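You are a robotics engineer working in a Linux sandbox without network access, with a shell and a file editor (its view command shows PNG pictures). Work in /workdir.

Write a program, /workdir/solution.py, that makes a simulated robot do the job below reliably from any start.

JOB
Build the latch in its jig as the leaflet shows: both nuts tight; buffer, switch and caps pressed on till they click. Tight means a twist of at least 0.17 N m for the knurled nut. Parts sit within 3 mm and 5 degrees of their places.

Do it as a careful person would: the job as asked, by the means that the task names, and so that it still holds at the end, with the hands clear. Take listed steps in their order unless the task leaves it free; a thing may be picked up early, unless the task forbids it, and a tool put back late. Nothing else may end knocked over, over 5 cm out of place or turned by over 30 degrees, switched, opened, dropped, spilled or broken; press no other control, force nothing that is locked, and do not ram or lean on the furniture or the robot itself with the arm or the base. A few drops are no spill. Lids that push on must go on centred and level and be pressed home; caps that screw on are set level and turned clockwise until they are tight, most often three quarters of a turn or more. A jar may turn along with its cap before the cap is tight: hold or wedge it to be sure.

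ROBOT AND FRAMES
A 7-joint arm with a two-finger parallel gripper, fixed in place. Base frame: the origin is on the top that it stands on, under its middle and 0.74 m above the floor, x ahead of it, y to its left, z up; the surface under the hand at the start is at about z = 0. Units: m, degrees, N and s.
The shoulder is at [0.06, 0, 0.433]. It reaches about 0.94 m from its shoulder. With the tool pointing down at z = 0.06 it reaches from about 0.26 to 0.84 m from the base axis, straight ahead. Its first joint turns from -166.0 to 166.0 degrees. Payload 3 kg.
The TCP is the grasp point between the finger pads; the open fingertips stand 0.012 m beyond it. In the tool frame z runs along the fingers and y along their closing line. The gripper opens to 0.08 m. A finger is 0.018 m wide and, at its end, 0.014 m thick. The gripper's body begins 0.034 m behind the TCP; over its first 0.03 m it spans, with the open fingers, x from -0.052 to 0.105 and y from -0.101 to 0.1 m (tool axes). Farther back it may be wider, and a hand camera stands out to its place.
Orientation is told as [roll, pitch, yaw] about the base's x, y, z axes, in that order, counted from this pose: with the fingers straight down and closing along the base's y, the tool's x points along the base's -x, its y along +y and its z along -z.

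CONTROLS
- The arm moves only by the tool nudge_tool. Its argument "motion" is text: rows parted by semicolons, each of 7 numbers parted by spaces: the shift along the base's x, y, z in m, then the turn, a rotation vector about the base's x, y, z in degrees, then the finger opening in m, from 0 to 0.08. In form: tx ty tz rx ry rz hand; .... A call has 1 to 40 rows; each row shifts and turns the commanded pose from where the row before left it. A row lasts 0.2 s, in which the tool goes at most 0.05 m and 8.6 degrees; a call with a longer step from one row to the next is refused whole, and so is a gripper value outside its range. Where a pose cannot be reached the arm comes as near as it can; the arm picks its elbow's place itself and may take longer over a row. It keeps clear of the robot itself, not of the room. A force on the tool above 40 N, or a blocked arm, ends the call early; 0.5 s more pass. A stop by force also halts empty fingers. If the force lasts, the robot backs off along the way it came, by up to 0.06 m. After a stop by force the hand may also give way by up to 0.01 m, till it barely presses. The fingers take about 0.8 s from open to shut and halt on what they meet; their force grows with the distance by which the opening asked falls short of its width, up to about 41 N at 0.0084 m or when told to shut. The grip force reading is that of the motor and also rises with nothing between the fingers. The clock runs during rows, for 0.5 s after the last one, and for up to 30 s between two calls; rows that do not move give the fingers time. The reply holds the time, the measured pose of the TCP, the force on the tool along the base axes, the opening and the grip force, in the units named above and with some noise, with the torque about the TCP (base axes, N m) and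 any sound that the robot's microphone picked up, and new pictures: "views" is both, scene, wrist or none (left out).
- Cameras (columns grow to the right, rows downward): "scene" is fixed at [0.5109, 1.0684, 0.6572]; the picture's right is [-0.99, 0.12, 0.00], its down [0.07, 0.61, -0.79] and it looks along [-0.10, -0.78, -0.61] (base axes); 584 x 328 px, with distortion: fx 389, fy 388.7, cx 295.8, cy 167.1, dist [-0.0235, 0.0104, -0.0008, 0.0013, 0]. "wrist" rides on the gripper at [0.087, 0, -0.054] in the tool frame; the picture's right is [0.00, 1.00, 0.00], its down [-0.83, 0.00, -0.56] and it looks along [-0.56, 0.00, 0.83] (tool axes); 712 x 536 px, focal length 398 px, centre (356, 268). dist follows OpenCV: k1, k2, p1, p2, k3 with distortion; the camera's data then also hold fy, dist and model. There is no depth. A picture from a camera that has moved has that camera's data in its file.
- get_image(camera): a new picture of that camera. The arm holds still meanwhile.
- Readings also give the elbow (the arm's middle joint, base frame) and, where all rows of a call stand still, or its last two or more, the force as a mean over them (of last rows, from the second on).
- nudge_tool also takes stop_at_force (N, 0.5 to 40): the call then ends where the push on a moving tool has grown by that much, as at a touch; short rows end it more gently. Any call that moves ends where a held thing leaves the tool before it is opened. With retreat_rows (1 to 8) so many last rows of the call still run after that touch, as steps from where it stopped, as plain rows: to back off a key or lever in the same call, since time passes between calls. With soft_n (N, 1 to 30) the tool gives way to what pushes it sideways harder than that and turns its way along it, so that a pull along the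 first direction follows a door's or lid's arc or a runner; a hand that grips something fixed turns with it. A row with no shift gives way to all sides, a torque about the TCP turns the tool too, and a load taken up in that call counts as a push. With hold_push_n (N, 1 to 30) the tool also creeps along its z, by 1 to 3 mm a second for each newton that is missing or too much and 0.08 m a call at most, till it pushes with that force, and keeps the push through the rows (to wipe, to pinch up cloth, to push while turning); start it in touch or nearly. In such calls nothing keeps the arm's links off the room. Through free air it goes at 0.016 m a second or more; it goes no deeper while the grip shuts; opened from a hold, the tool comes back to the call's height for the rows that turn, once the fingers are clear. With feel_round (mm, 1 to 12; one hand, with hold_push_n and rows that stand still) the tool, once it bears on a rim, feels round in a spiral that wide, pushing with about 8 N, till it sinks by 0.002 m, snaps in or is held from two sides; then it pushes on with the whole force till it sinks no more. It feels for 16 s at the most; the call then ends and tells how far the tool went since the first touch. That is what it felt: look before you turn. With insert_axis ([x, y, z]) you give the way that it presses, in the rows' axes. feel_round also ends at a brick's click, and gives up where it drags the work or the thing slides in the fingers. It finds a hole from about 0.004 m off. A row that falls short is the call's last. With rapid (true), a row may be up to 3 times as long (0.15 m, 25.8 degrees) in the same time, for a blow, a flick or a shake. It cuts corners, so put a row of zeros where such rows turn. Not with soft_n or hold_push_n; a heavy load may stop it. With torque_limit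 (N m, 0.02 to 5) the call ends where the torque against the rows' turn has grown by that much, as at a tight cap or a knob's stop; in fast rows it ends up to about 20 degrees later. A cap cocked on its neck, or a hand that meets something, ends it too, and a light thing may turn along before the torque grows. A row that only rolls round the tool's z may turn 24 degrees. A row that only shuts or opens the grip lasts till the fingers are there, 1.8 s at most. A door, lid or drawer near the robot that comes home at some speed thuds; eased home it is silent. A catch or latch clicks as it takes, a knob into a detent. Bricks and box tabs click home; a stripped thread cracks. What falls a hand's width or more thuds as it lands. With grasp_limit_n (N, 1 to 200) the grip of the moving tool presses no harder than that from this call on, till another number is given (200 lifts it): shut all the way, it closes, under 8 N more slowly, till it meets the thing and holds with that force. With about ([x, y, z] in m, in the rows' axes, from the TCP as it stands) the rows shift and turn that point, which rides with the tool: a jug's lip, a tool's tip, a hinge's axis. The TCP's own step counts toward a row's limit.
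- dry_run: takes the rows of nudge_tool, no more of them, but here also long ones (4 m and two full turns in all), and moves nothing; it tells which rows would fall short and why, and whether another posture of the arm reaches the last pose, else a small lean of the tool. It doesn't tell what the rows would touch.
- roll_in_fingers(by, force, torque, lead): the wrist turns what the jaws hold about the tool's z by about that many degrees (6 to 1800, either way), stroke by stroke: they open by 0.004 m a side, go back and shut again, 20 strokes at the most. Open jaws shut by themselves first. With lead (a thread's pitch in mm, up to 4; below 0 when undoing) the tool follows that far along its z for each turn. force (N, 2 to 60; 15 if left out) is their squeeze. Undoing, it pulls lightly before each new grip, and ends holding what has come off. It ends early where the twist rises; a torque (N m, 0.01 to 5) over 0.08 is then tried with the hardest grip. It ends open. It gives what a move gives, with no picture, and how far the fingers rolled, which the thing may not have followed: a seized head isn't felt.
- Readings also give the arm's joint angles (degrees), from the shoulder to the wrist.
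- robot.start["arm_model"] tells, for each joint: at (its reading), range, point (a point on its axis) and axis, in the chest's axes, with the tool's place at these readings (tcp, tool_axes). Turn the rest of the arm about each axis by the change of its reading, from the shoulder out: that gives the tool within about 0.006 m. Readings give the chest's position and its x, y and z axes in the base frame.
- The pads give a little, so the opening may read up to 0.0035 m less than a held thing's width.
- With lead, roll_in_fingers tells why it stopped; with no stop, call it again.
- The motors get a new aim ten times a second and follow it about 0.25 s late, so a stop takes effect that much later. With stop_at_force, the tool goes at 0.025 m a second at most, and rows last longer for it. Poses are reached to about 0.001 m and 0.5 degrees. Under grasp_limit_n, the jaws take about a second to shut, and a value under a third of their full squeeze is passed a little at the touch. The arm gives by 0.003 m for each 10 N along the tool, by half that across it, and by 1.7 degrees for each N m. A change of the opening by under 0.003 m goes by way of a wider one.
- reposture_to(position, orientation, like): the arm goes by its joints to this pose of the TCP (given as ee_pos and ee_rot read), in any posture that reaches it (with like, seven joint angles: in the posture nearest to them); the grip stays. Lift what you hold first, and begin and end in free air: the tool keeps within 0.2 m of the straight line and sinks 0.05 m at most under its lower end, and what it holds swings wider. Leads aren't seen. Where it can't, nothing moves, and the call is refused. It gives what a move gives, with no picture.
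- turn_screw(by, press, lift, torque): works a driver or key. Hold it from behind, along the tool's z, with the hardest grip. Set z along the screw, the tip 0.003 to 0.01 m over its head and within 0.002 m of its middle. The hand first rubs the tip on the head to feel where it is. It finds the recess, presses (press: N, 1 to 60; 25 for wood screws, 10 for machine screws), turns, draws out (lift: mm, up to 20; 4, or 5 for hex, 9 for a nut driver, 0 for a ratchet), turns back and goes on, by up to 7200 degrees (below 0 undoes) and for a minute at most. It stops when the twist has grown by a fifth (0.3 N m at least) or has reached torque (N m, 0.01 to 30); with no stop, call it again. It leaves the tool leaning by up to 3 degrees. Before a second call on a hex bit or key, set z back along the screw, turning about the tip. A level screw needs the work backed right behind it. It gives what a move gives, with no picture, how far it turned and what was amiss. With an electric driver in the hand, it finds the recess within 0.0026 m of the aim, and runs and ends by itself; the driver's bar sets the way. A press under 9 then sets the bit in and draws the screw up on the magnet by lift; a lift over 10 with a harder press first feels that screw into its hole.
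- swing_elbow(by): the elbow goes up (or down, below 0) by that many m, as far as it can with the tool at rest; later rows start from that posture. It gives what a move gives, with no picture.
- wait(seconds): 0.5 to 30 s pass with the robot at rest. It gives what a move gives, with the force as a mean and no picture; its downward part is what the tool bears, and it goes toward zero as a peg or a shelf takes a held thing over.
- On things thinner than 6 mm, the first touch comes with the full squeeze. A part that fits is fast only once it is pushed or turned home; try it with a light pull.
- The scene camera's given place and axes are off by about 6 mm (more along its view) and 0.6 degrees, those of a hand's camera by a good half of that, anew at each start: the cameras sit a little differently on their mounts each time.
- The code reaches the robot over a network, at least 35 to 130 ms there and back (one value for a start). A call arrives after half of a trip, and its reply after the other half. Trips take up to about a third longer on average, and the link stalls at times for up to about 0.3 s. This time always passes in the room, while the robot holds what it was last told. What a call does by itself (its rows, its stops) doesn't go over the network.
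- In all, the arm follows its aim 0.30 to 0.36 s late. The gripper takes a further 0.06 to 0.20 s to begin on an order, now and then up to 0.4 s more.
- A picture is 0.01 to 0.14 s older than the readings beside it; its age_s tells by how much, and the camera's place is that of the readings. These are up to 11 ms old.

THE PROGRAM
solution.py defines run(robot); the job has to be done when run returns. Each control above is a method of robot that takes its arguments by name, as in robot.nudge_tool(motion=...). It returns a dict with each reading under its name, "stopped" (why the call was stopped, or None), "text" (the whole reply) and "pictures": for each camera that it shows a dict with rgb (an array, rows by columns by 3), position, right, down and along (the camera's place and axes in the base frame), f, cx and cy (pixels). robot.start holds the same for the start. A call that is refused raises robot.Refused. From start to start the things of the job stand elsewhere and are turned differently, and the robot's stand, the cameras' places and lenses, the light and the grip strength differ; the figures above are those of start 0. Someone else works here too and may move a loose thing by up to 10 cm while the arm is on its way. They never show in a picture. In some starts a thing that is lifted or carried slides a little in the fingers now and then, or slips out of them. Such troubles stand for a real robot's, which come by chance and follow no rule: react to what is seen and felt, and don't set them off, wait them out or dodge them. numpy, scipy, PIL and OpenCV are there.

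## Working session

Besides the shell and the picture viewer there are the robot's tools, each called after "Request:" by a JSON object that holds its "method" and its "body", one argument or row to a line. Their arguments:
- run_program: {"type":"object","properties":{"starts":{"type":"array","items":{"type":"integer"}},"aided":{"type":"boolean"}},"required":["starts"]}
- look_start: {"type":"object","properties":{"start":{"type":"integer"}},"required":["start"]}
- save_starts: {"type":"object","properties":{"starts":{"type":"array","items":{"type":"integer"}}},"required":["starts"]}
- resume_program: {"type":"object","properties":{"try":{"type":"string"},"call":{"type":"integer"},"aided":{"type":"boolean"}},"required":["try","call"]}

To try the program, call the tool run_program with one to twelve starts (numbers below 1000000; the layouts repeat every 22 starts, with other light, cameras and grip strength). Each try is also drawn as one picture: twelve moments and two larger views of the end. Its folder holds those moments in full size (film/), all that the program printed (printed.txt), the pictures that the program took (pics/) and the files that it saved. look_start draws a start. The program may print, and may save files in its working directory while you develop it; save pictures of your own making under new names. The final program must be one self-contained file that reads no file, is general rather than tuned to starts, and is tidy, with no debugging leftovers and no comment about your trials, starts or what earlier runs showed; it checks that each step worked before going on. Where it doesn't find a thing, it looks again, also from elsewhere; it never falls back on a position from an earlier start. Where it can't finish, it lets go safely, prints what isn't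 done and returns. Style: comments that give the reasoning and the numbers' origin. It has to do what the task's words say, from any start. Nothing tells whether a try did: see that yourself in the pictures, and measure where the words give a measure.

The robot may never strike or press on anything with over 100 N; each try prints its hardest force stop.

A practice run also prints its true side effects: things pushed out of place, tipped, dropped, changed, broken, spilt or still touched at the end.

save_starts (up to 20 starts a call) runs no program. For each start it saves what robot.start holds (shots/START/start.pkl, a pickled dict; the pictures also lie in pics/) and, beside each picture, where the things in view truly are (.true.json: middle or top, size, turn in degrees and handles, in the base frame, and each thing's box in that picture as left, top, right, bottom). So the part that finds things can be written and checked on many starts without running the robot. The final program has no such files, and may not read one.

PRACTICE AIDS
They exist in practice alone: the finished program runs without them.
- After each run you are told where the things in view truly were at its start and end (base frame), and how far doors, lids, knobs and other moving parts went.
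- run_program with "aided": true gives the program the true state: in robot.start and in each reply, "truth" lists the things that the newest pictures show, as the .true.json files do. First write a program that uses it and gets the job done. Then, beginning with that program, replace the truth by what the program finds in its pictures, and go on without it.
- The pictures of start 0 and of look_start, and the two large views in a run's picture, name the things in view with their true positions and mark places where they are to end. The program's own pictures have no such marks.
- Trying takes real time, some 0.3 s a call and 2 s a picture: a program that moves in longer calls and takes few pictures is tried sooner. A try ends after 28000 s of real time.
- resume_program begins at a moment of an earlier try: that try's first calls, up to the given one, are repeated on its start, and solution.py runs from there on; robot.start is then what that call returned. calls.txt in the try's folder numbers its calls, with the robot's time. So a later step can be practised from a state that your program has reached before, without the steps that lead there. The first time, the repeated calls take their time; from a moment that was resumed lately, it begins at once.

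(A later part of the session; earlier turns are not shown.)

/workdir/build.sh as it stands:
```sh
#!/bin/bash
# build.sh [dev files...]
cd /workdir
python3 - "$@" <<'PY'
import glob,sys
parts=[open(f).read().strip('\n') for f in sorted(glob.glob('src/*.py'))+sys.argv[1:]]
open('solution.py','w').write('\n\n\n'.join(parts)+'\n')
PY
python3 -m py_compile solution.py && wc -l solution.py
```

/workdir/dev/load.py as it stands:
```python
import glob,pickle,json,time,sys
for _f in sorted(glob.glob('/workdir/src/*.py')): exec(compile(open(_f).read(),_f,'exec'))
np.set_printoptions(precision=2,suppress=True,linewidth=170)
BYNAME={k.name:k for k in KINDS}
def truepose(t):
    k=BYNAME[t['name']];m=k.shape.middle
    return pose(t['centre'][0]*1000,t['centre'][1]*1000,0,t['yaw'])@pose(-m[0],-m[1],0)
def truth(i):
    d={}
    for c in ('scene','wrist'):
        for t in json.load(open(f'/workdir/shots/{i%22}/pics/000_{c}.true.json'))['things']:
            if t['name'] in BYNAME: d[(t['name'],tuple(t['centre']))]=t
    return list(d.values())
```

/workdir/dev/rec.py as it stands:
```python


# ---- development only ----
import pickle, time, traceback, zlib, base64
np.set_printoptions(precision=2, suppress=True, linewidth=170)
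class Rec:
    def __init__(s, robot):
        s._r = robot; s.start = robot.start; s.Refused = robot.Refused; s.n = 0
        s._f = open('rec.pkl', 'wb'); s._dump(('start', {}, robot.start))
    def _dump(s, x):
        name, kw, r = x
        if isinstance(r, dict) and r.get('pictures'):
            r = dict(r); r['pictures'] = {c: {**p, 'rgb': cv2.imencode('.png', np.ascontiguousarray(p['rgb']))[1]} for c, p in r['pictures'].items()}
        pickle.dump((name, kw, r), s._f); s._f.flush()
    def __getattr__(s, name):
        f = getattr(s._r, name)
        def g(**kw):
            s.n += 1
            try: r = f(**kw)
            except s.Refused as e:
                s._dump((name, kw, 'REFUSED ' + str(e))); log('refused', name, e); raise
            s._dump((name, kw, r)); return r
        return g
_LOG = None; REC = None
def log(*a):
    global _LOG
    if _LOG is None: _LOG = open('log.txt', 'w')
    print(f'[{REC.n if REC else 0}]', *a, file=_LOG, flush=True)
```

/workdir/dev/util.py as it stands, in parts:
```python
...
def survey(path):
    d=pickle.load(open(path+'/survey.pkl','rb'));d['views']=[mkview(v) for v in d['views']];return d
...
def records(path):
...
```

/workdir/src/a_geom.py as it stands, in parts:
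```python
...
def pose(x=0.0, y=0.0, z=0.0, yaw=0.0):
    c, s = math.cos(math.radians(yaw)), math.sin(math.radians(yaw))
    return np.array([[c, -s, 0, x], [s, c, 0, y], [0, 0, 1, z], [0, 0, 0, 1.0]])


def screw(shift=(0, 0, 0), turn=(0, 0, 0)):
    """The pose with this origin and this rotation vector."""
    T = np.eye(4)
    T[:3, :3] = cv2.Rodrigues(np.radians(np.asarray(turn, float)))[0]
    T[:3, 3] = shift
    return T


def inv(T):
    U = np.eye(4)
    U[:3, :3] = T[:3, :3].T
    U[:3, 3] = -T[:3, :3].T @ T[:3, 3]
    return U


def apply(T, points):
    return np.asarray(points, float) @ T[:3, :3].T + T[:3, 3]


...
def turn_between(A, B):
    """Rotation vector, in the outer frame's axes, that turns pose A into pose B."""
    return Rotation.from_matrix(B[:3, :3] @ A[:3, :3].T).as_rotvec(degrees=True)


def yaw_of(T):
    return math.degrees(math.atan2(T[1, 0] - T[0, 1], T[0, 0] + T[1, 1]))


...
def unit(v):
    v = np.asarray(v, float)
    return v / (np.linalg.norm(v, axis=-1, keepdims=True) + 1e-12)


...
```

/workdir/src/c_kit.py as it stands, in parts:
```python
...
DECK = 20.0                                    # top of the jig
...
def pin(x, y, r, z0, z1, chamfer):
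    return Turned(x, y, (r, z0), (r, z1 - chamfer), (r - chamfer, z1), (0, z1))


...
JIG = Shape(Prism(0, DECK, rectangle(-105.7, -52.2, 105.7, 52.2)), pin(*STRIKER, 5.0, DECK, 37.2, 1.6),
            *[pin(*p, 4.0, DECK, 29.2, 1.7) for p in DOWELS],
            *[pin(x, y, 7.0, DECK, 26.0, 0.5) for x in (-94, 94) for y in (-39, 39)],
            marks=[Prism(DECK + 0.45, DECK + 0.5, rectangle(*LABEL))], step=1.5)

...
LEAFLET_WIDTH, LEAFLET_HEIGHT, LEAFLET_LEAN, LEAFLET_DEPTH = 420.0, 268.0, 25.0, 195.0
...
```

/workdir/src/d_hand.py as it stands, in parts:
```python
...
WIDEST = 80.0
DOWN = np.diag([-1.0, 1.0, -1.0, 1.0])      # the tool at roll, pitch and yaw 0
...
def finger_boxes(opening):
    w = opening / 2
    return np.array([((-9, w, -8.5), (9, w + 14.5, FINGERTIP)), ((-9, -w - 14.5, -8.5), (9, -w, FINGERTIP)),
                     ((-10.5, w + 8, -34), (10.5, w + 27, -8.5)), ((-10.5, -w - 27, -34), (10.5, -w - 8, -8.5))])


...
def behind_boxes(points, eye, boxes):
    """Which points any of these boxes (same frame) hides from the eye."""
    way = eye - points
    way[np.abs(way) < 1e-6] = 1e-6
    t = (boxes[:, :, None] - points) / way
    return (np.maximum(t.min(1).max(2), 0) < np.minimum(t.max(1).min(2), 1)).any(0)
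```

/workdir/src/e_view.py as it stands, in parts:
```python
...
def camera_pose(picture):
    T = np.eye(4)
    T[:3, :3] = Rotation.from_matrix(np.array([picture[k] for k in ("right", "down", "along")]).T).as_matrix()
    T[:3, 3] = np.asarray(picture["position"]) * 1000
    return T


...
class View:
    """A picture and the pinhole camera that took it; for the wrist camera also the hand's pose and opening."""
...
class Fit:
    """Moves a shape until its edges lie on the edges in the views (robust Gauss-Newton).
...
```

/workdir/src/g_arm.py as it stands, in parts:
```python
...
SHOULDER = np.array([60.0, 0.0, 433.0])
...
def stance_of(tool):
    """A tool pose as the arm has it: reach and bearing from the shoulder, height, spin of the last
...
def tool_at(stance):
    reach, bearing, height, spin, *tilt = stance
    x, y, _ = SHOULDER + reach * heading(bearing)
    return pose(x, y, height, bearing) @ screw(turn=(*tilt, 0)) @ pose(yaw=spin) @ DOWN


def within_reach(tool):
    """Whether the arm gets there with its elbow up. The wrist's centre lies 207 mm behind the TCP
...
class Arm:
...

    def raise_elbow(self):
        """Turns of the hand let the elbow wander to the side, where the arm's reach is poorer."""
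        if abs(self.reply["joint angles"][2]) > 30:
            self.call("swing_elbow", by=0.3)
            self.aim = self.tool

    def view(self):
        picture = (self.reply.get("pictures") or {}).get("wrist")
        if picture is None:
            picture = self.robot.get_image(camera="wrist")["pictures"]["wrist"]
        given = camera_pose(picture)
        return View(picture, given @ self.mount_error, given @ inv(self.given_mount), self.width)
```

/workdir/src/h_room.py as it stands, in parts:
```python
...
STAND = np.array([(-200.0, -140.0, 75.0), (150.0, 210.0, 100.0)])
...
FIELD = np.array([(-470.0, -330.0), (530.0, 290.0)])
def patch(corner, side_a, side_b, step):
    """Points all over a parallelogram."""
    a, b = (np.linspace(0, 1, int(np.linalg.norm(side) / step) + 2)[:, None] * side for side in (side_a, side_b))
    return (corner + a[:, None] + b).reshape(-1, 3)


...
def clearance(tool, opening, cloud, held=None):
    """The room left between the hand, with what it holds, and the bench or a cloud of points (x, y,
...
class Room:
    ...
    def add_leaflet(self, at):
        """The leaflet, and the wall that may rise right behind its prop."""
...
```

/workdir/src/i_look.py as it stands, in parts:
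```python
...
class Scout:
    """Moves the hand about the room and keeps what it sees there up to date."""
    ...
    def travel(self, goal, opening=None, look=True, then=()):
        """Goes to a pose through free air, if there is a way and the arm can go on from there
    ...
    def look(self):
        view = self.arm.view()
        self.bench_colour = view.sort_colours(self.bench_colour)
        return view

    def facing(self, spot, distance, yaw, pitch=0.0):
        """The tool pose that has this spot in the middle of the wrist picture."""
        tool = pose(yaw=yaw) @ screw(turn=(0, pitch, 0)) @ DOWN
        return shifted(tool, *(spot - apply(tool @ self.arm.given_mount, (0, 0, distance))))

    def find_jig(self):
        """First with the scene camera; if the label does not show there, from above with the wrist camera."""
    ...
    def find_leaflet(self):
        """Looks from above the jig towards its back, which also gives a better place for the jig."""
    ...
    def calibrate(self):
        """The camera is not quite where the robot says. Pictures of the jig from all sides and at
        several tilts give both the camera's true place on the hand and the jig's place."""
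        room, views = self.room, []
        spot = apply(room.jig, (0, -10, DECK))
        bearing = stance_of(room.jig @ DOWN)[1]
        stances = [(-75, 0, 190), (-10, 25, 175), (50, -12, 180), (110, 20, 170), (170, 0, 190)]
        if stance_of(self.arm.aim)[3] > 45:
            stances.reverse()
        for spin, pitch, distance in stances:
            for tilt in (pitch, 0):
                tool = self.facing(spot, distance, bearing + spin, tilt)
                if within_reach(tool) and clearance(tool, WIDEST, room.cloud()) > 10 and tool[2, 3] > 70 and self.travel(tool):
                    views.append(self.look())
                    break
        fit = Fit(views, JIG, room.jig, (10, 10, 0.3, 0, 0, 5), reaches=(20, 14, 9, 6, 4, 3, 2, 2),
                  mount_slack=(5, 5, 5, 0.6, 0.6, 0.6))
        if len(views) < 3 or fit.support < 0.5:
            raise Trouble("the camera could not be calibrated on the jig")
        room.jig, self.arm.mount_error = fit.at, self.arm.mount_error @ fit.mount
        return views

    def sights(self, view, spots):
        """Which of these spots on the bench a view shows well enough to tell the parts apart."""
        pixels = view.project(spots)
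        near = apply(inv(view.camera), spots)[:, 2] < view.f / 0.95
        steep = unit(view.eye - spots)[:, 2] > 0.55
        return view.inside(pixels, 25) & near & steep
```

View /tmp/c1.png

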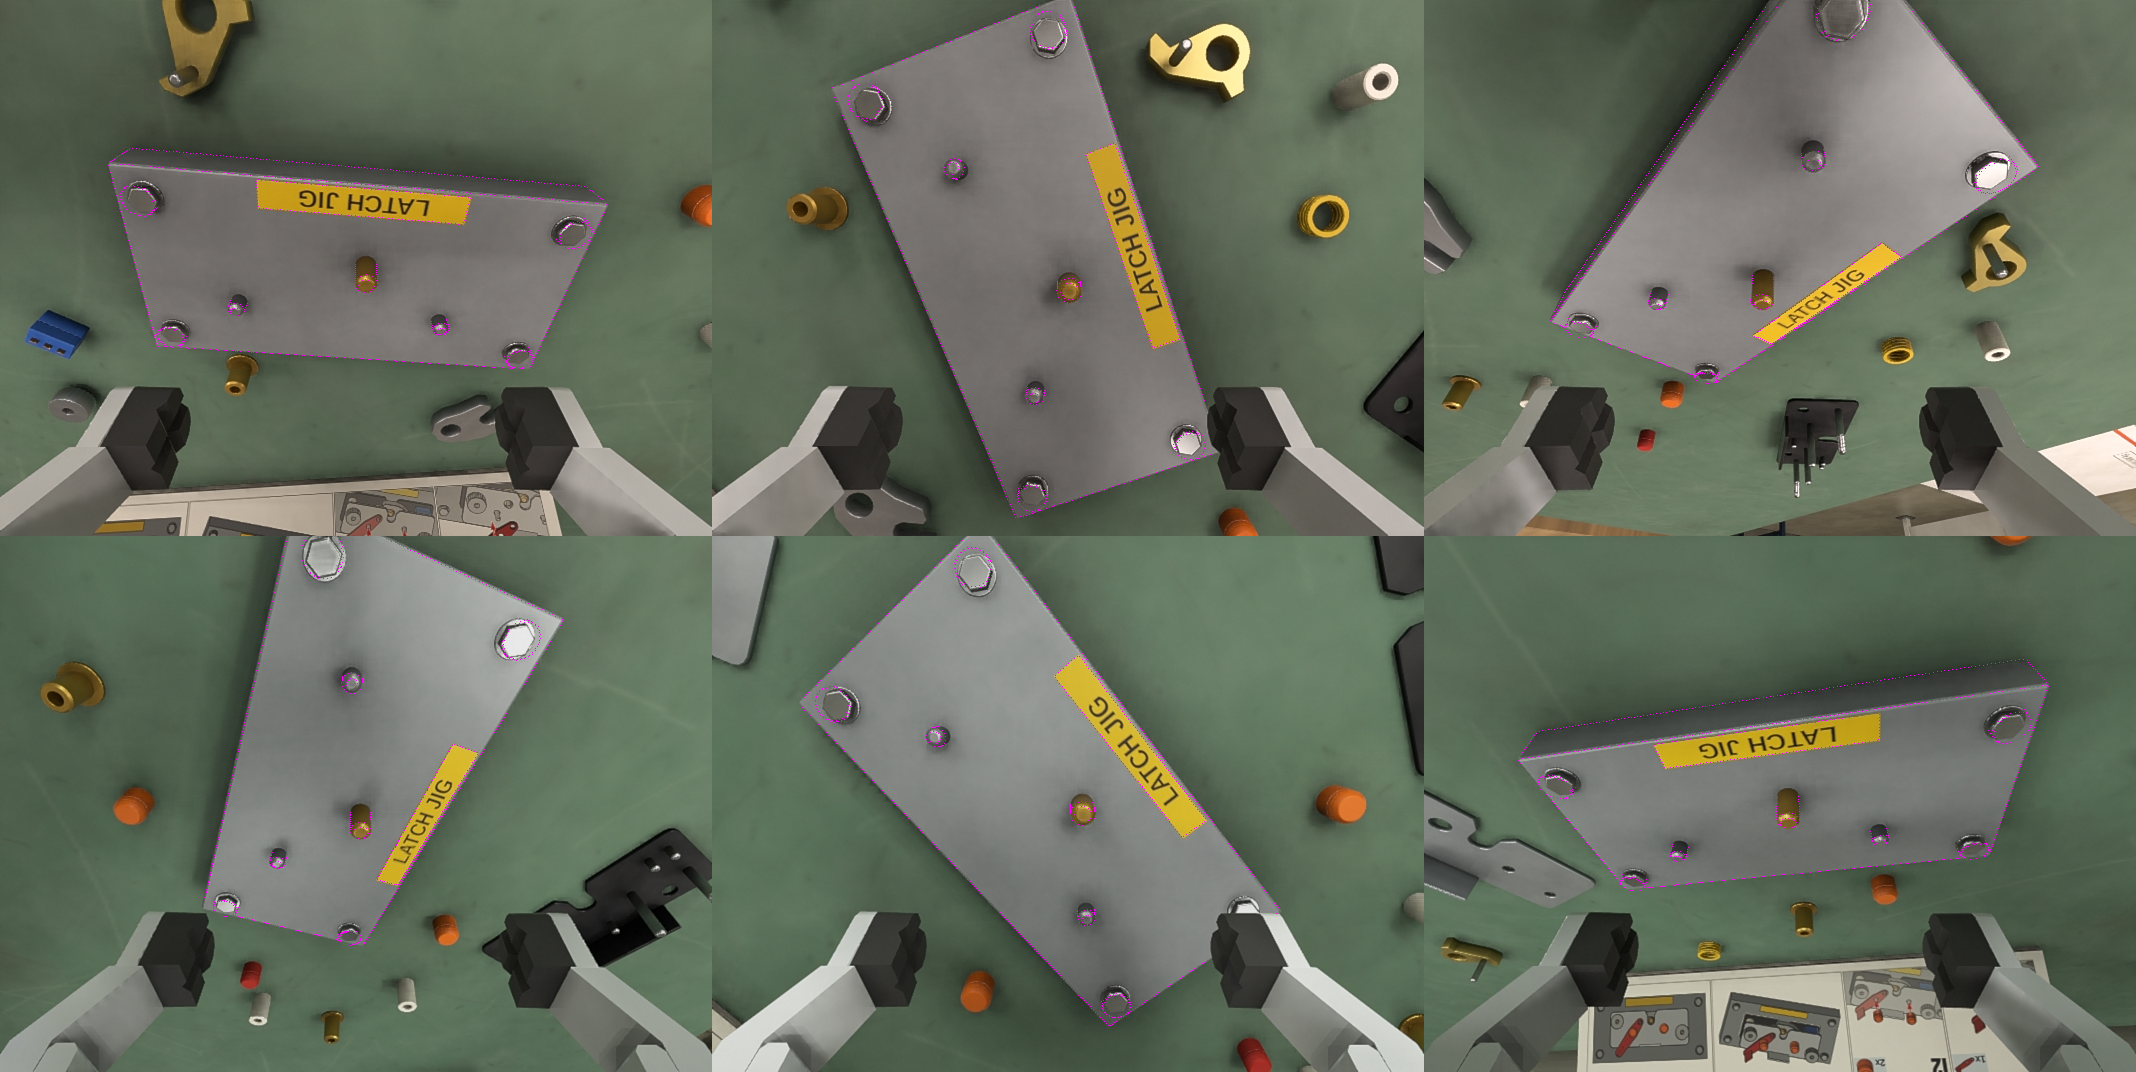

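```bash
cd /workdir; python3 - <<'EOF'
s=open('src/c_kit.py').read()
s=s.replace('''            *[pin(x, y, 7.0, DECK, 26.0, 0.5) for x in (-94, 94) for y in (-39, 39)],
''','')
open('src/c_kit.py','w').write(s)
s=open('src/g_arm.py').read()
a=s.index('    def raise_elbow');b=s.index('    def view(self)')
s=s[:a]+s[b:]
open('src/g_arm.py','w').write(s)
s=open('src/i_look.py').read()
a=s.index('        room, views = self.room, []');b=s.index('        fit = Fit(views')
s=s[:a]+'''        room, views = self.room, []
        bearing = stance_of(room.jig @ DOWN)[1]
        stances = [(-70, -75, 0, 190), (70, -20, 25, 175), (-70, 30, -12, 180), (70, 75, 0, 160),
                   (-70, 120, 22, 170), (70, 170, 0, 200)]
        if stance_of(self.arm.aim)[3] > 45:
            stances.reverse()
        for x, spin, pitch, distance in stances:
            for tilt in (pitch, 0):
                tool = self.facing(apply(room.jig, (x, -10, DECK)), distance, bearing + spin, tilt)
                if within_reach(tool) and clearance(tool, WIDEST, room.cloud()) > 10 and self.travel(tool):
                    views.append(self.look())
                    break
'''+s[b:]
a=s.index('    def sights(')
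s=s[:a]+'''    def sights(self, tool, spots):
        """Which of these spots the wrist camera shows, from this pose, well enough to tell the parts
        apart: at a pixel a millimetre or more, not too aslant and clear of the picture's edge."""
        camera = tool @ self.arm.given_mount
        eye, local = camera[:3, 3], apply(inv(camera), spots)
        seen = (local[:, 2] < 390) & (np.abs(local[:, :2]) < local[:, 2:] * (0.80, 0.58)).all(1)
        seen &= unit(eye - spots)[:, 2] > 0.6
        card = np.array([[(-LEAFLET_WIDTH / 2, 30, 0), (LEAFLET_WIDTH / 2, LEAFLET_DEPTH, LEAFLET_HEIGHT)]])
        for at, boxes in ((tool, finger_boxes(WIDEST - 16) + [[-5], [5]]), (np.eye(4), STAND[None] + [[-4], [4]]),
                          (self.room.leaflet, card), (self.room.jig, np.array([(JIG.low, JIG.high + (0, 0, 10))]))):
            seen[seen] = ~behind_boxes(apply(inv(at), spots[seen]), apply(inv(at), eye), boxes)
        return seen

    def sweep(self, covered=(), near=None, height=200.0):
        """Yields views until the whole field has been seen, each from the pose that shows most of
        what is left; with `near`, the bench round that place comes first."""
        room = self.room
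        spots = apply(room.jig, patch(np.r_[FIELD[0], 10], *np.diag(np.r_[FIELD[1] - FIELD[0], 0])[:2], 30))
        spots = spots[np.linalg.norm(spots[:, :2] - SHOULDER[:2], axis=1) < 870]
        worth = np.ones(len(spots)) if near is None else 1 + 20 * (np.linalg.norm(spots - near, axis=1) < 130)
        for view in covered:
            worth = worth * ~self.sights(view.tool, spots)
        tools = [tool_at((reach, bearing, height, spin, 0, 0)) @ screw(turn=(0, pitch, 0))
                 for reach in (280, 400, 520, 640) for bearing in range(-50, 101, 15)
                 for spin in range(-90, 181, 45) for pitch in (0, 25)]
        tools = [tool for tool in tools if within_reach(tool)]
        seen = np.array([self.sights(tool, spots) for tool in tools])
        stances, cloud = np.array([stance_of(tool) for tool in tools]), room.cloud()
        while (seen @ worth).max() >= 2:
            effort = np.abs(stances - stance_of(self.arm.aim)) @ (0.2, 2, 0, 1, 1, 1)
            i = np.argmax(seen @ worth / (400 + effort))
            if clearance(tools[i], WIDEST, cloud) > 15 and self.travel(tools[i], WIDEST):
                worth = worth * ~seen[i]
                yield self.look()
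            seen[i] = False
'''
open('src/i_look.py','w').write(s)
EOF
cat > dev/main_survey.py <<'EOF'
def run(robot):
    global REC
    REC = robot = Rec(robot)
    s = Scout(robot); t=time.time()
    s.find_jig(); j0=s.room.jig
    s.find_leaflet(); L=inv(s.room.jig)@s.room.leaflet
    views=s.calibrate()
    m=s.arm.mount_error
    print('jig',s.room.jig[:3,3],round(yaw_of(s.room.jig),2),'leaflet',L[:2,3],round(yaw_of(L)),'mount',m[:3,3],turn_between(np.eye(4),m),len(views))
    n0=len(views)
    for v in s.sweep(list(views)):
        views.append(v); log(stance_of(v.tool),s.arm.reply['joint angles'],s.arm.reply['elbow'])
    pickle.dump(dict(jig=s.room.jig,leaflet=s.room.leaflet,mount=m,n0=n0,bench=s.bench_colour,views=[(cv2.imencode('.png',v.rgb)[1],v.camera,v.tool,v.opening) for v in views]),open('survey.pkl','wb'))
    print(len(views),s.arm.reply['time'],round(time.time()-t))
EOF
./build.sh dev/rec.py dev/main_survey.py; wc -l src/*; python3 - <<'EOF'
exec(open('/workdir/dev/util.py').read())
d=survey('runs/010_start0')
class R: start=pickle.load(open('shots/0/start.pkl','rb'))
s=Scout(R);s.room.jig=d['jig'];s.room.add_leaflet(d['leaflet'])
def tr(t,o=None): s.arm.aim=t;print(stance_of(t),time.time()-t0);return True
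s.travel=tr;s.look=lambda:None;t0=time.time()
for v in s.sweep(d['views'][:5]): pass
print(s.facing(np.array([500,0,20.]),175,0,25)[:3,3],stance_of(s.facing(np.array([500,0,20.]),175,0,25)),stance_of(tool_at((400,0,200,0,0,0))@screw(turn=(0,25,0))))
a=cv2.imread('runs/005_start0/pics/000_wrist.png').astype(int);b=cv2.imread('runs/010_start0/pics/000_wrist.png').astype(int);print(np.abs(a-b).mean())
EOF
```

```text
1021 solution.py
   76 src/a_geom.py
  146 src/b_shape.py
  103 src/c_kit.py
   34 src/d_hand.py
  181 src/e_view.py
   70 src/f_find.py
  108 src/g_arm.py
  113 src/h_room.py
  130 src/i_look.py
  961 total
[280.  -5. 200.   0.   0.  25.] 0.20154190063476562
[640.  40. 200.   0.   0.   0.] 0.2030191421508789
[400.  55. 200.  90.   0.   0.] 0.20445990562438965
[400.  10. 200. -45.   0.   0.] 0.20597577095031738
[640.  55. 200. -45.   0.   0.] 0.2069380283355713
[640.  25. 200. -45.   0.   0.] 0.208404541015625
[280.    25.   200.   -45.    17.68  17.68] 0.21015334129333496
[400. 100. 200. -90.  25.   0.] 0.2111225128173828
[280.   -35.   200.   -45.    17.68  17.68] 0.21294689178466797
[640.  55. 200. -90.  25.   0.] 0.2138838768005371
[640.  25. 200. -90.  25.   0.] 0.21536970138549805
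[400. 100. 200. 135.   0.   0.] 0.21631574630737305
[640.  25. 200. 180.  -0. -25.] 0.21776175498962402
[280.    25.   200.    45.   -17.68  17.68] 0.2194674015045166
[527.74   0.14 106.85] [467.74   0.02 106.85  -0.02   0.01  25.  ] [400.   0. 200.   0.   0.  25.]
0.0
```

Request:
{"method": "run_program", "body": {
  "starts": [0,2,3,8,16,21]
}}

```text
start 0: the program ran to its end; ended at 86 s after 44 calls; force stops 0; side effects: none; picture: runs/011_start0/film.png
truly, at the start (base frame, m): back plate middle [0.457, 0.548, 0.019], turned -99.0 degrees; forked claw middle [0.63, 0.275, 0.005], turned 109.0 degrees; pawl middle [0.362, 0.32, 0.014], turned 72.0 degrees; flanged bush middle [0.711, 0.427, 0.01], turned 153.0 degrees; coil spring middle [0.399, 0.403, 0.004], turned 165.0 degrees; spacer sleeve middle [0.346, 0.387, 0.01], turned 52.0 degrees; flanged bush middle [0.495, 0.191, 0.01], turned -69.0 degrees; coil spring middle [0.255, 0.319, 0.004], turned 179.0 degrees; spacer sleeve middle [0.654, 0.429, 0.01], turned 69.0 degrees; cover plate middle [0.259, 0.149, 0.01], turned -121.0 degrees; release lever middle [0.263, -0.15, 0.011], turned 120.0 degrees; rubber buffer middle [0.607, 0.53, 0.008], turned 52.0 degrees; sensor switch middle [0.405, 0.137, 0.008], turned -166.0 degrees; knurled nut middle [0.442, 0.086, 0.008], turned -173.0 degrees; push cap middle [0.559, 0.445, 0.007], turned -55.0 degrees; knurled nut middle [0.388, 0.001, 0.008], turned -128.0 degrees
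truly, at the end (base frame, m): back plate middle [0.457, 0.548, 0.019], turned -99.0 degrees; forked claw middle [0.63, 0.275, 0.005], turned 109.0 degrees; pawl middle [0.362, 0.32, 0.014], turned 72.0 degrees; flanged bush middle [0.711, 0.427, 0.01], turned 153.0 degrees; coil spring middle [0.399, 0.403, 0.004], turned 165.0 degrees; spacer sleeve middle [0.346, 0.387, 0.01], turned 52.0 degrees; flanged bush middle [0.495, 0.191, 0.01], turned -69.0 degrees; coil spring middle [0.255, 0.319, 0.004], turned 179.0 degrees; spacer sleeve middle [0.654, 0.429, 0.01], turned 69.0 degrees; cover plate middle [0.259, 0.149, 0.01], turned -121.0 degrees; release lever middle [0.263, -0.15, 0.011], turned 120.0 degrees; rubber buffer middle [0.607, 0.53, 0.008], turned 52.0 degrees; sensor switch middle [0.405, 0.137, 0.008], turned -166.0 degrees; knurled nut middle [0.442, 0.086, 0.008], turned -173.0 degrees; push cap middle [0.559, 0.445, 0.007], turned -55.0 degrees; knurled nut middle [0.388, 0.001, 0.008], turned -128.0 degrees
jig [480.58 296.47  -1.29] -135.02 leaflet [ 45.14 225.31] 12 mount [ 2.79 -0.83  0.68] [-0.19  0.26  0.11] 6
20 85.7 102

start 2: the program ran to its end; ended at 113 s after 56 calls; force stops 0; side effects: none; picture: runs/011_start2/film.png
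truly, at the start (base frame, m): back plate middle [0.793, 0.396, 0.019], turned 132.0 degrees; forked claw middle [0.15, 0.23, 0.005], turned 23.0 degrees; pawl middle [0.179, -0.083, 0.014], turned -67.0 degrees; flanged bush middle [0.486, 0.4, 0.01], turned -152.0 degrees; coil spring middle [0.27, 0.161, 0.004], turned -96.0 degrees; spacer sleeve middle [0.394, 0.118, 0.01], turned 129.0 degrees; flanged bush middle [0.703, 0.336, 0.01], turned -148.0 degrees; coil spring middle [0.344, 0.126, 0.004], turned -130.0 degrees; spacer sleeve middle [0.46, 0.338, 0.01], turned 97.0 degrees; cover plate middle [0.406, 0.007, 0.01], turned 61.0 degrees; release lever middle [0.379, -0.152, 0.011], turned 14.0 degrees; rubber buffer middle [0.341, 0.321, 0.008], turned -168.0 degrees; sensor switch middle [0.533, 0.492, 0.008], turned -115.0 degrees; knurled nut middle [0.368, 0.268, 0.008], turned -3.0 degrees; push cap middle [0.643, 0.238, 0.007], turned 138.0 degrees; knurled nut middle [0.284, 0.276, 0.008], turned -80.0 degrees
truly, at the end (base frame, m): back plate middle [0.793, 0.396, 0.019], turned 132.0 degrees; forked claw middle [0.15, 0.23, 0.005], turned 23.0 degrees; pawl middle [0.179, -0.083, 0.014], turned -67.0 degrees; flanged bush middle [0.486, 0.4, 0.01], turned -152.0 degrees; coil spring middle [0.27, 0.161, 0.004], turned -96.0 degrees; spacer sleeve middle [0.394, 0.118, 0.01], turned 129.0 degrees; flanged bush middle [0.703, 0.336, 0.01], turned -148.0 degrees; coil spring middle [0.344, 0.126, 0.004], turned -130.0 degrees; spacer sleeve middle [0.46, 0.338, 0.01], turned 97.0 degrees; cover plate middle [0.406, 0.007, 0.01], turned 61.0 degrees; release lever middle [0.379, -0.152, 0.011], turned 14.0 degrees; rubber buffer middle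 [0.341, 0.321, 0.008], turned -168.0 degrees; sensor switch middle [0.533, 0.492, 0.008], turned -115.0 degrees; knurled nut middle [0.368, 0.268, 0.008], turned -3.0 degrees; push cap middle [0.643, 0.238, 0.007], turned 138.0 degrees; knurled nut middle [0.284, 0.276, 0.008], turned -80.0 degrees
jig [480.54 225.83  -1.15] -135.08 leaflet [  8.14 207.71] 3 mount [ 1.99 -3.34 -6.01] [ 0.13  0.15 -0.11] 6
21 113.2 138

start 3: the program ran to its end; ended at 93 s after 58 calls; force stops 0; side effects: none; picture: runs/011_start3/film.png
truly, at the start (base frame, m): back plate middle [0.133, 0.764, 0.019], turned -87.0 degrees; forked claw middle [0.147, 0.239, 0.005], turned -65.0 degrees; pawl middle [0.014, 0.233, 0.014], turned 120.0 degrees; flanged bush middle [0.01, 0.662, 0.01], turned -176.0 degrees; coil spring middle [0.335, 0.354, 0.004], turned -68.0 degrees; spacer sleeve middle [0.103, 0.623, 0.01], turned 18.0 degrees; flanged bush middle [0.228, 0.644, 0.01], turned 56.0 degrees; coil spring middle [0.049, 0.548, 0.004], turned 116.0 degrees; spacer sleeve middle [0.349, 0.569, 0.01], turned -11.0 degrees; cover plate middle [0.287, 0.474, 0.01], turned 91.0 degrees; release lever middle [0.097, 0.374, 0.011], turned 152.0 degrees; rubber buffer middle [0.046, 0.497, 0.008], turned -35.0 degrees; sensor switch middle [0.053, 0.633, 0.008], turned 178.0 degrees; knurled nut middle [-0.085, 0.379, 0.008], turned 147.0 degrees; push cap middle [-0.031, 0.527, 0.007], turned -102.0 degrees; knurled nut middle [0.422, 0.119, 0.008], turned 55.0 degrees
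truly, at the end (base frame, m): back plate middle [0.133, 0.764, 0.019], turned -87.0 degrees; pawl middle [0.014, 0.233, 0.014], turned 120.0 degrees; flanged bush middle [0.01, 0.662, 0.01], turned -176.0 degrees; coil spring middle [0.335, 0.354, 0.004], turned -68.0 degrees; spacer sleeve middle [0.103, 0.623, 0.01], turned 18.0 degrees; flanged bush middle [0.228, 0.644, 0.01], turned 56.0 degrees; coil spring middle [0.049, 0.548, 0.004], turned 116.0 degrees; spacer sleeve middle [0.349, 0.569, 0.01], turned -11.0 degrees; cover plate middle [0.287, 0.474, 0.01], turned 91.0 degrees; release lever middle [0.097, 0.374, 0.011], turned 152.0 degrees; rubber buffer middle [0.046, 0.497, 0.008], turned -35.0 degrees; sensor switch middle [0.053, 0.633, 0.008], turned 178.0 degrees; knurled nut middle [-0.085, 0.379, 0.008], turned 147.0 degrees; push cap middle [-0.031, 0.527, 0.007], turned -102.0 degrees; push cap middle [0.144, 0.643, 0.007], turned 177.0 degrees
jig [179.93 500.23  -0.9 ] -89.94 leaflet [  6.83 227.27] -5 mount [-1.53 -1.1   2.94] [-0.04  0.19  0.27] 6
20 92.6 129

start 8: the program ran to its end; ended at 100 s after 49 calls; force stops 0; side effects: none; picture: runs/011_start8/film.png
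truly, at the start (base frame, m): back plate middle [0.723, 0.157, 0.019], turned -106.0 degrees; forked claw middle [0.341, 0.237, 0.005], turned -15.0 degrees; flanged bush middle [0.599, 0.088, 0.01], turned -163.0 degrees; coil spring middle [0.399, 0.168, 0.004], turned -25.0 degrees; spacer sleeve middle [0.46, 0.161, 0.01], turned 165.0 degrees; flanged bush middle [0.65, 0.233, 0.01], turned 106.0 degrees; coil spring middle [0.528, -0.045, 0.004], turned 139.0 degrees; spacer sleeve middle [0.56, 0.357, 0.01], turned -146.0 degrees; cover plate middle [0.437, -0.059, 0.01], turned 146.0 degrees; release lever middle [0.188, -0.111, 0.011], turned -177.0 degrees; rubber buffer middle [0.692, 0.258, 0.008], turned 128.0 degrees; sensor switch middle [0.596, 0.278, 0.008], turned -49.0 degrees; push cap middle [0.63, 0.059, 0.007], turned -95.0 degrees; push cap middle [0.259, 0.081, 0.007], turned -169.0 degrees; leaflet middle [0.615, -0.202, 0.133], turned -143.0 degrees
truly, at the end (base frame, m): back plate middle [0.723, 0.157, 0.019], turned -106.0 degrees; forked claw middle [0.341, 0.237, 0.005], turned -15.0 degrees; pawl middle [0.297, -0.161, 0.014], turned 143.0 degrees; flanged bush middle [0.599, 0.088, 0.01], turned -163.0 degrees; coil spring middle [0.399, 0.168, 0.004], turned -25.0 degrees; spacer sleeve middle [0.46, 0.161, 0.01], turned 165.0 degrees; flanged bush middle [0.65, 0.233, 0.01], turned 106.0 degrees; coil spring middle [0.528, -0.045, 0.004], turned 139.0 degrees; spacer sleeve middle [0.56, 0.357, 0.01], turned -146.0 degrees; cover plate middle [0.437, -0.059, 0.01], turned 146.0 degrees; release lever middle [0.188, -0.111, 0.011], turned -177.0 degrees; rubber buffer middle [0.692, 0.258, 0.008], turned 128.0 degrees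; sensor switch middle [0.596, 0.278, 0.008], turned -49.0 degrees; knurled nut middle [0.329, -0.089, 0.008], turned 14.0 degrees; push cap middle [0.63, 0.059, 0.007], turned -95.0 degrees; knurled nut middle [0.183, -0.283, 0.008], turned 34.0 degrees
jig [481.05  85.26  -0.4 ] -134.98 leaflet [ 92.03 202.16] -8 mount [-0.15  2.21 -3.03] [-0.23 -0.05  0.37] 6
22 100.1 117

start 16: the program ran to its end; ended at 87 s after 39 calls; force stops 0; side effects: none; picture: runs/011_start16/film.png
truly, at the start (base frame, m): back plate middle [0.193, 0.105, 0.019], turned 140.0 degrees; forked claw middle [0.371, -0.367, 0.005], turned 146.0 degrees; pawl middle [0.556, -0.204, 0.014], turned -16.0 degrees; flanged bush middle [0.429, 0.057, 0.01], turned 23.0 degrees; coil spring middle [0.308, 0.041, 0.004], turned -105.0 degrees; spacer sleeve middle [0.463, 0.017, 0.01], turned 46.0 degrees; flanged bush middle [0.496, -0.013, 0.01], turned 140.0 degrees; coil spring middle [0.236, -0.147, 0.004], turned 123.0 degrees; spacer sleeve middle [0.281, -0.091, 0.01], turned 31.0 degrees; cover plate middle [0.542, -0.454, 0.01], turned 81.0 degrees; release lever middle [0.644, -0.248, 0.011], turned 166.0 degrees; rubber buffer middle [0.32, 0.119, 0.008], turned 74.0 degrees; sensor switch middle [0.535, -0.081, 0.008], turned 76.0 degrees; knurled nut middle [0.6, -0.115, 0.008], turned 138.0 degrees; push cap middle [0.338, -0.218, 0.007], turned -171.0 degrees; knurled nut middle [0.78, -0.407, 0.008], turned 116.0 degrees
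truly, at the end (base frame, m): back plate middle [0.193, 0.105, 0.019], turned 140.0 degrees; forked claw middle [0.371, -0.367, 0.005], turned 146.0 degrees; pawl middle [0.556, -0.204, 0.014], turned -16.0 degrees; flanged bush middle [0.429, 0.057, 0.01], turned 23.0 degrees; coil spring middle [0.308, 0.041, 0.004], turned -105.0 degrees; spacer sleeve middle [0.463, 0.017, 0.01], turned 46.0 degrees; flanged bush middle [0.496, -0.013, 0.01], turned 140.0 degrees; coil spring middle [0.236, -0.147, 0.004], turned 123.0 degrees; spacer sleeve middle [0.281, -0.091, 0.01], turned 31.0 degrees; cover plate middle [0.542, -0.454, 0.01], turned 81.0 degrees; release lever middle [0.644, -0.248, 0.011], turned 166.0 degrees; rubber buffer middle [0.32, 0.119, 0.008], turned 74.0 degrees; sensor switch middle [0.535, -0.081, 0.008], turned 76.0 degrees; knurled nut middle [0.6, -0.115, 0.008], turned 138.0 degrees; push cap middle [0.338, -0.218, 0.007], turned -171.0 degrees; knurled nut middle [0.78, -0.407, 0.008], turned 116.0 degrees
jig [409.83 -84.63  -0.07] -44.91 leaflet [ 81.9  202.34] 11 mount [-2.07  1.77  0.62] [ 0.18 -0.02 -0.39] 4
18 87.0 104

start 21: the program ran to its end; ended at 84 s after 49 calls; force stops 0; side effects: none; picture: runs/011_start21/film.png
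truly, at the start (base frame, m): back plate middle [0.781, 0.394, 0.019], turned 123.0 degrees; forked claw middle [0.505, 0.35, 0.005], turned 5.0 degrees; pawl middle [0.362, 0.269, 0.014], turned 10.0 degrees; flanged bush middle [0.676, 0.31, 0.01], turned -149.0 degrees; coil spring middle [0.391, 0.202, 0.004], turned 130.0 degrees; spacer sleeve middle [0.427, 0.465, 0.01], turned 145.0 degrees; flanged bush middle [0.427, 0.33, 0.01], turned 50.0 degrees; coil spring middle [0.249, 0.334, 0.004], turned -39.0 degrees; spacer sleeve middle [0.611, 0.422, 0.01], turned 81.0 degrees; cover plate middle [0.359, -0.066, 0.01], turned -61.0 degrees; release lever middle [0.179, 0.046, 0.011], turned 31.0 degrees; rubber buffer middle [0.428, 0.417, 0.008], turned -141.0 degrees; sensor switch middle [0.592, 0.137, 0.008], turned -93.0 degrees; knurled nut middle [0.305, -0.149, 0.008], turned -113.0 degrees; push cap middle [0.577, 0.551, 0.007], turned -81.0 degrees; knurled nut middle [0.439, 0.116, 0.008], turned 44.0 degrees
truly, at the end (base frame, m): back plate middle [0.781, 0.394, 0.019], turned 123.0 degrees; forked claw middle [0.505, 0.35, 0.005], turned 5.0 degrees; pawl middle [0.362, 0.269, 0.014], turned 10.0 degrees; flanged bush middle [0.676, 0.31, 0.01], turned -149.0 degrees; spacer sleeve middle [0.427, 0.465, 0.01], turned 145.0 degrees; flanged bush middle [0.427, 0.33, 0.01], turned 50.0 degrees; spacer sleeve middle [0.611, 0.422, 0.01], turned 81.0 degrees; cover plate middle [0.359, -0.066, 0.01], turned -61.0 degrees; rubber buffer middle [0.428, 0.417, 0.008], turned -141.0 degrees; sensor switch middle [0.592, 0.137, 0.008], turned -93.0 degrees; knurled nut middle [0.305, -0.149, 0.008], turned -113.0 degrees; push cap middle [0.577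, 0.551, 0.007], turned -81.0 degrees; push cap middle [0.461, 0.282, 0.007], turned -122.0 degrees; leaflet middle [0.716, 0.036, 0.133], turned -139.0 degrees
jig [551.63 225.97  -0.75] -135.05 leaflet [  6.1  158.96] -4 mount [-3.68  3.07  3.41] [-0.27  0.32  0.24] 6
18 83.9 106
```

```bash
cd /workdir; cat > /tmp/t.py <<'EOF'
exec(open('/workdir/dev/util.py').read())
d=survey('runs/011_start0');V=d['views'][:6]
c=np.load('dev/cal0.npy');M0=screw(c[:3]*1000,np.degrees(c[3:6]));print(c[:3]*1000,np.degrees(c[3:6]))
for v in V: v.camera=v.camera@inv(d['mount'])@M0
J=pose(480.65,296.67,0,224.87)
for v in V:
    f=Fit([v],JIG,J,(10,10,10,3,3,3),reaches=(8,6,4,3,2,2,2));print(stance_of(v.tool),f.at[:3,3]-J[:3,3],turn_between(J,f.at),round(f.support,2))
f=Fit(V,JIG,J,(10,10,.3,0,0,3),reaches=(4,3,2,2,2),mount_slack=(5,5,5,.6,.6,.6));M=M0@f.mount;print(f.at[:3,3],yaw_of(f.at),M[:3,3],turn_between(np.eye(4),M),f.support)
R=records('runs/011_start0')
for n,kw,r in R[:22]:
    if n=='nudge_tool': print(n,len(kw['motion'].split(';')),r['time'],r['ee_pos'],r['ee_rot'],r['pictures'].get('wrist',{}).get('age_s') if r.get('pictures') else None)
L=pickle.load(open('runs/005_start0/views0.pkl','rb'))
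V2=[View(l['pic'],camera_pose(l['pic'])@M0) for l in L[:8]]
for v in V2:
    f=Fit([v],JIG,J,(10,10,10,3,3,3),reaches=(8,6,4,3,2,2,2));print(v.eye,f.at[:3,3]-J[:3,3],turn_between(J,f.at),round(f.support,2))
EOF
python3 /tmp/t.py
```

```text
[ 3.55  0.49 -0.3 ] [-0.02  0.03  0.09]
[574.62  39.26 122.52 -79.1   -0.19  -0.12] [-0.56 -0.77 -0.15] [0.15 0.11 0.01] 0.92
[466.86  33.81 106.53 -18.59   8.    23.65] [0.71 0.22 0.41] [ 0.23  0.05 -0.01] 0.97
[549.2   35.77 109.63  29.46   6.23 -10.19] [-0.54 -0.54  0.37] [-0.35  0.24 -0.01] 0.8
[440.14  34.64  98.68  75.38  -0.13   0.07] [ 0.02  4.11 -4.61] [ 3.5   2.06 -0.07] 0.7
[568.01  39.43 103.79 115.69 -19.83  -9.4 ] [-0.74 -0.53 -0.72] [-0.49  0.23  0.23] 0.87
[465.42  34.35 131.96 170.64  -0.01  -0.16] [ 0.56  0.2  -0.34] [-0.16 -0.26 -0.13] 0.88
[480.57 296.46  -1.24] -135.0216538880971 [ 2.8  -0.82  0.67] [-0.2   0.26  0.1 ] 0.6233541233541233
nudge_tool 1 0.9 [0.4721, -0.1104, 0.3005] [0.0, 0.0, 0.0] None
nudge_tool 15 4.8 [0.4992, 0.2783, 0.2989] [-0.1, -0.2, -44.7] 0.041
nudge_tool 8 7.5 [0.5049, 0.364, 0.1225] [0.1, -0.2, -39.9] 0.035
nudge_tool 11 10.5 [0.448, 0.2599, 0.1066] [0.1, 25.0, 15.2] 0.028
nudge_tool 11 13.6 [0.5054, 0.3209, 0.1099] [0.4, -12.0, 65.2] 0.041
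nudge_tool 9 16.2 [0.4223, 0.2501, 0.0989] [0.0, 0.1, 110.0] 0.025
nudge_tool 9 18.8 [0.4985, 0.361, 0.1036] [0.0, 22.0, 155.1] 0.042
nudge_tool 10 21.6 [0.4447, 0.2626, 0.1321] [-0.1, 0.2, -155.0] 0.026
nudge_tool 8 24.4 [0.2894, 0.3274, 0.2013] [-0.1, 0.2, -170.1] 0.026
nudge_tool 14 28.0 [0.4595, -0.035, 0.2018] [0.2, -0.2, 175.1] 0.029
nudge_tool 3 29.4 [0.4583, -0.0349, 0.1998] [-0.3, 0.3, 175.1] 0.024
[408.37 342.51 156.84] [0.06 0.07 0.01] [0.08 0.09 0.01] 0.92
[390.93 274.73 158.02] [-0.04  0.29  0.4 ] [ 0.16  0.34 -0.04] 0.97
[429.2  210.98 157.12] [ 0.21  0.32 -0.39] [-0.2  0.1  0.1] 0.87
[497.86 193.82 157.1 ] [-0.07  0.3  -0.05] [-0.06  0.16  0.07] 0.73
[561.52 231.99 157.32] [-0.18  0.19 -0.33] [-0.13 -0.03 -0.01] 0.72
[492.63 279.62 175.54] [-0.04  0.32 -0.56] [-0.27  0.03  0.17] 0.73
[474.92 279.37 176.13] [-0.04  0.16 -0.06] [-0.21 -0.3  -0.01] 0.89
[478.88 297.17 174.72] [ 0.01  0.11 -0.18] [-0.22 -0.1  -0.01] 0.92
```

```bash
cd /workdir; cat > /tmp/t.py <<'EOF'
exec(open('/workdir/dev/util.py').read())
import copy
def scaled(shape,s):
    t=copy.copy(shape);t.points=shape.points*s;t.low=shape.low*s;t.high=shape.high*s;t.top=shape.top*s;t.corner=shape.corner*s;t.CELL=shape.CELL*s;return t
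for st in (0,2,3,8,21):
  d=survey(f'runs/011_start{st}');V=d['views'][:d['n0']]
  for s in (0.98,0.985,0.99,0.995,1.0):
    cams=[v.camera for v in V]
    f=Fit(V,scaled(JIG,s),d['jig'],(10,10,5,0,0,3),reaches=(4,3,2,2,2),mount_slack=(5,5,5,.6,.6,.6));M=d['mount']@f.mount;print(st,s,f.at[:3,3],round(yaw_of(f.at),2),M[:3,3],turn_between(np.eye(4),M),round(f.support,3))
    for v,c in zip(V,cams): v.camera=c
EOF
python3 /tmp/t.py
```

```text
0 0.98 [480.46 296.74   2.42] -134.75 [3.57 2.19 0.67] [ 0.26  0.06 -0.21] 0.758
0 0.985 [480.6  296.63   1.35] -134.97 [3.6  0.54 1.29] [-0.12  0.02 -0.09] 0.821
0 0.99 [480.65 296.65   0.71] -134.99 [3.68 0.06 1.11] [-0.19  0.01 -0.03] 0.794
0 0.995 [480.59 296.55  -0.72] -135.03 [ 3.05 -0.72  1.26] [-0.24  0.19  0.06] 0.696
0 1.0 [480.58 296.48  -1.75] -135.06 [ 2.67 -1.31  1.08] [-0.28  0.28  0.15] 0.64
2 0.98 [480.49 226.03   1.98] -134.76 [ 2.74 -1.2  -5.42] [ 0.39 -0.02 -0.42] 0.724
2 0.985 [480.55 225.9    0.82] -134.96 [ 2.61 -2.39 -4.81] [ 0.16 -0.   -0.29] 0.791
2 0.99 [480.59 225.91   0.67] -134.97 [ 2.68 -2.48 -5.56] [ 0.14 -0.01 -0.27] 0.81
2 0.995 [480.58 225.9   -0.28] -135.03 [ 2.3  -3.01 -5.74] [ 0.11  0.1  -0.18] 0.709
2 1.0 [480.52 225.83  -1.57] -135.11 [ 1.91 -3.64 -5.69] [ 0.1   0.17 -0.08] 0.659
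3 0.98 [179.64 500.23   2.35] -89.65 [-0.93  2.14  2.75] [ 0.55  0.08 -0.06] 0.76
3 0.985 [179.68 500.24   1.57] -89.69 [-1.26  1.57  2.6 ] [0.47 0.17 0.01] 0.768
3 0.99 [179.77 500.13   0.6 ] -89.81 [-1.06  0.03  3.12] [0.12 0.1  0.13] 0.742
3 0.995 [179.88 500.24  -0.05] -89.91 [-1.18 -0.8   3.12] [-0.07  0.12  0.21] 0.732
3 1.0 [179.9  500.21  -1.26] -89.95 [-1.52 -1.36  3.29] [-0.07  0.19  0.29] 0.631
8 0.98 [480.35  84.91   1.42] -134.82 [ 0.29  2.72 -0.8 ] [-0.24 -0.18  0.15] 0.728
8 0.985 [480.44  84.83   0.55] -134.93 [ 0.08  2.53 -0.8 ] [-0.22 -0.14  0.25] 0.808
8 0.99 [480.61  84.92   0.16] -134.97 [ 0.01  2.31 -1.37] [-0.25 -0.11  0.31] 0.805
8 0.995 [480.76  85.02  -0.24] -134.99 [-0.08  2.15 -2.05] [-0.26 -0.08  0.36] 0.757
8 1.0 [481.05  85.26  -0.73] -135.02 [-0.05  2.03 -2.74] [-0.25 -0.09  0.4 ] 0.675
21 0.98 [551.12 226.07   1.87] -134.92 [-2.67  4.83  3.9 ] [0.04 0.05 0.01] 0.686
21 0.985 [551.25 225.96   0.89] -134.96 [-2.83  3.96  4.45] [-0.13  0.07  0.08] 0.702
21 0.99 [551.41 225.95   0.44] -134.98 [-2.92  3.54  4.29] [-0.24  0.1   0.11] 0.792
21 0.995 [551.48 225.93  -0.22] -135.0 [-3.24  3.24  3.93] [-0.27  0.2   0.18] 0.737
21 1.0 [551.41 225.76  -1.63] -135.14 [-3.82  2.48  4.17] [-0.33  0.33  0.33] 0.662
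```

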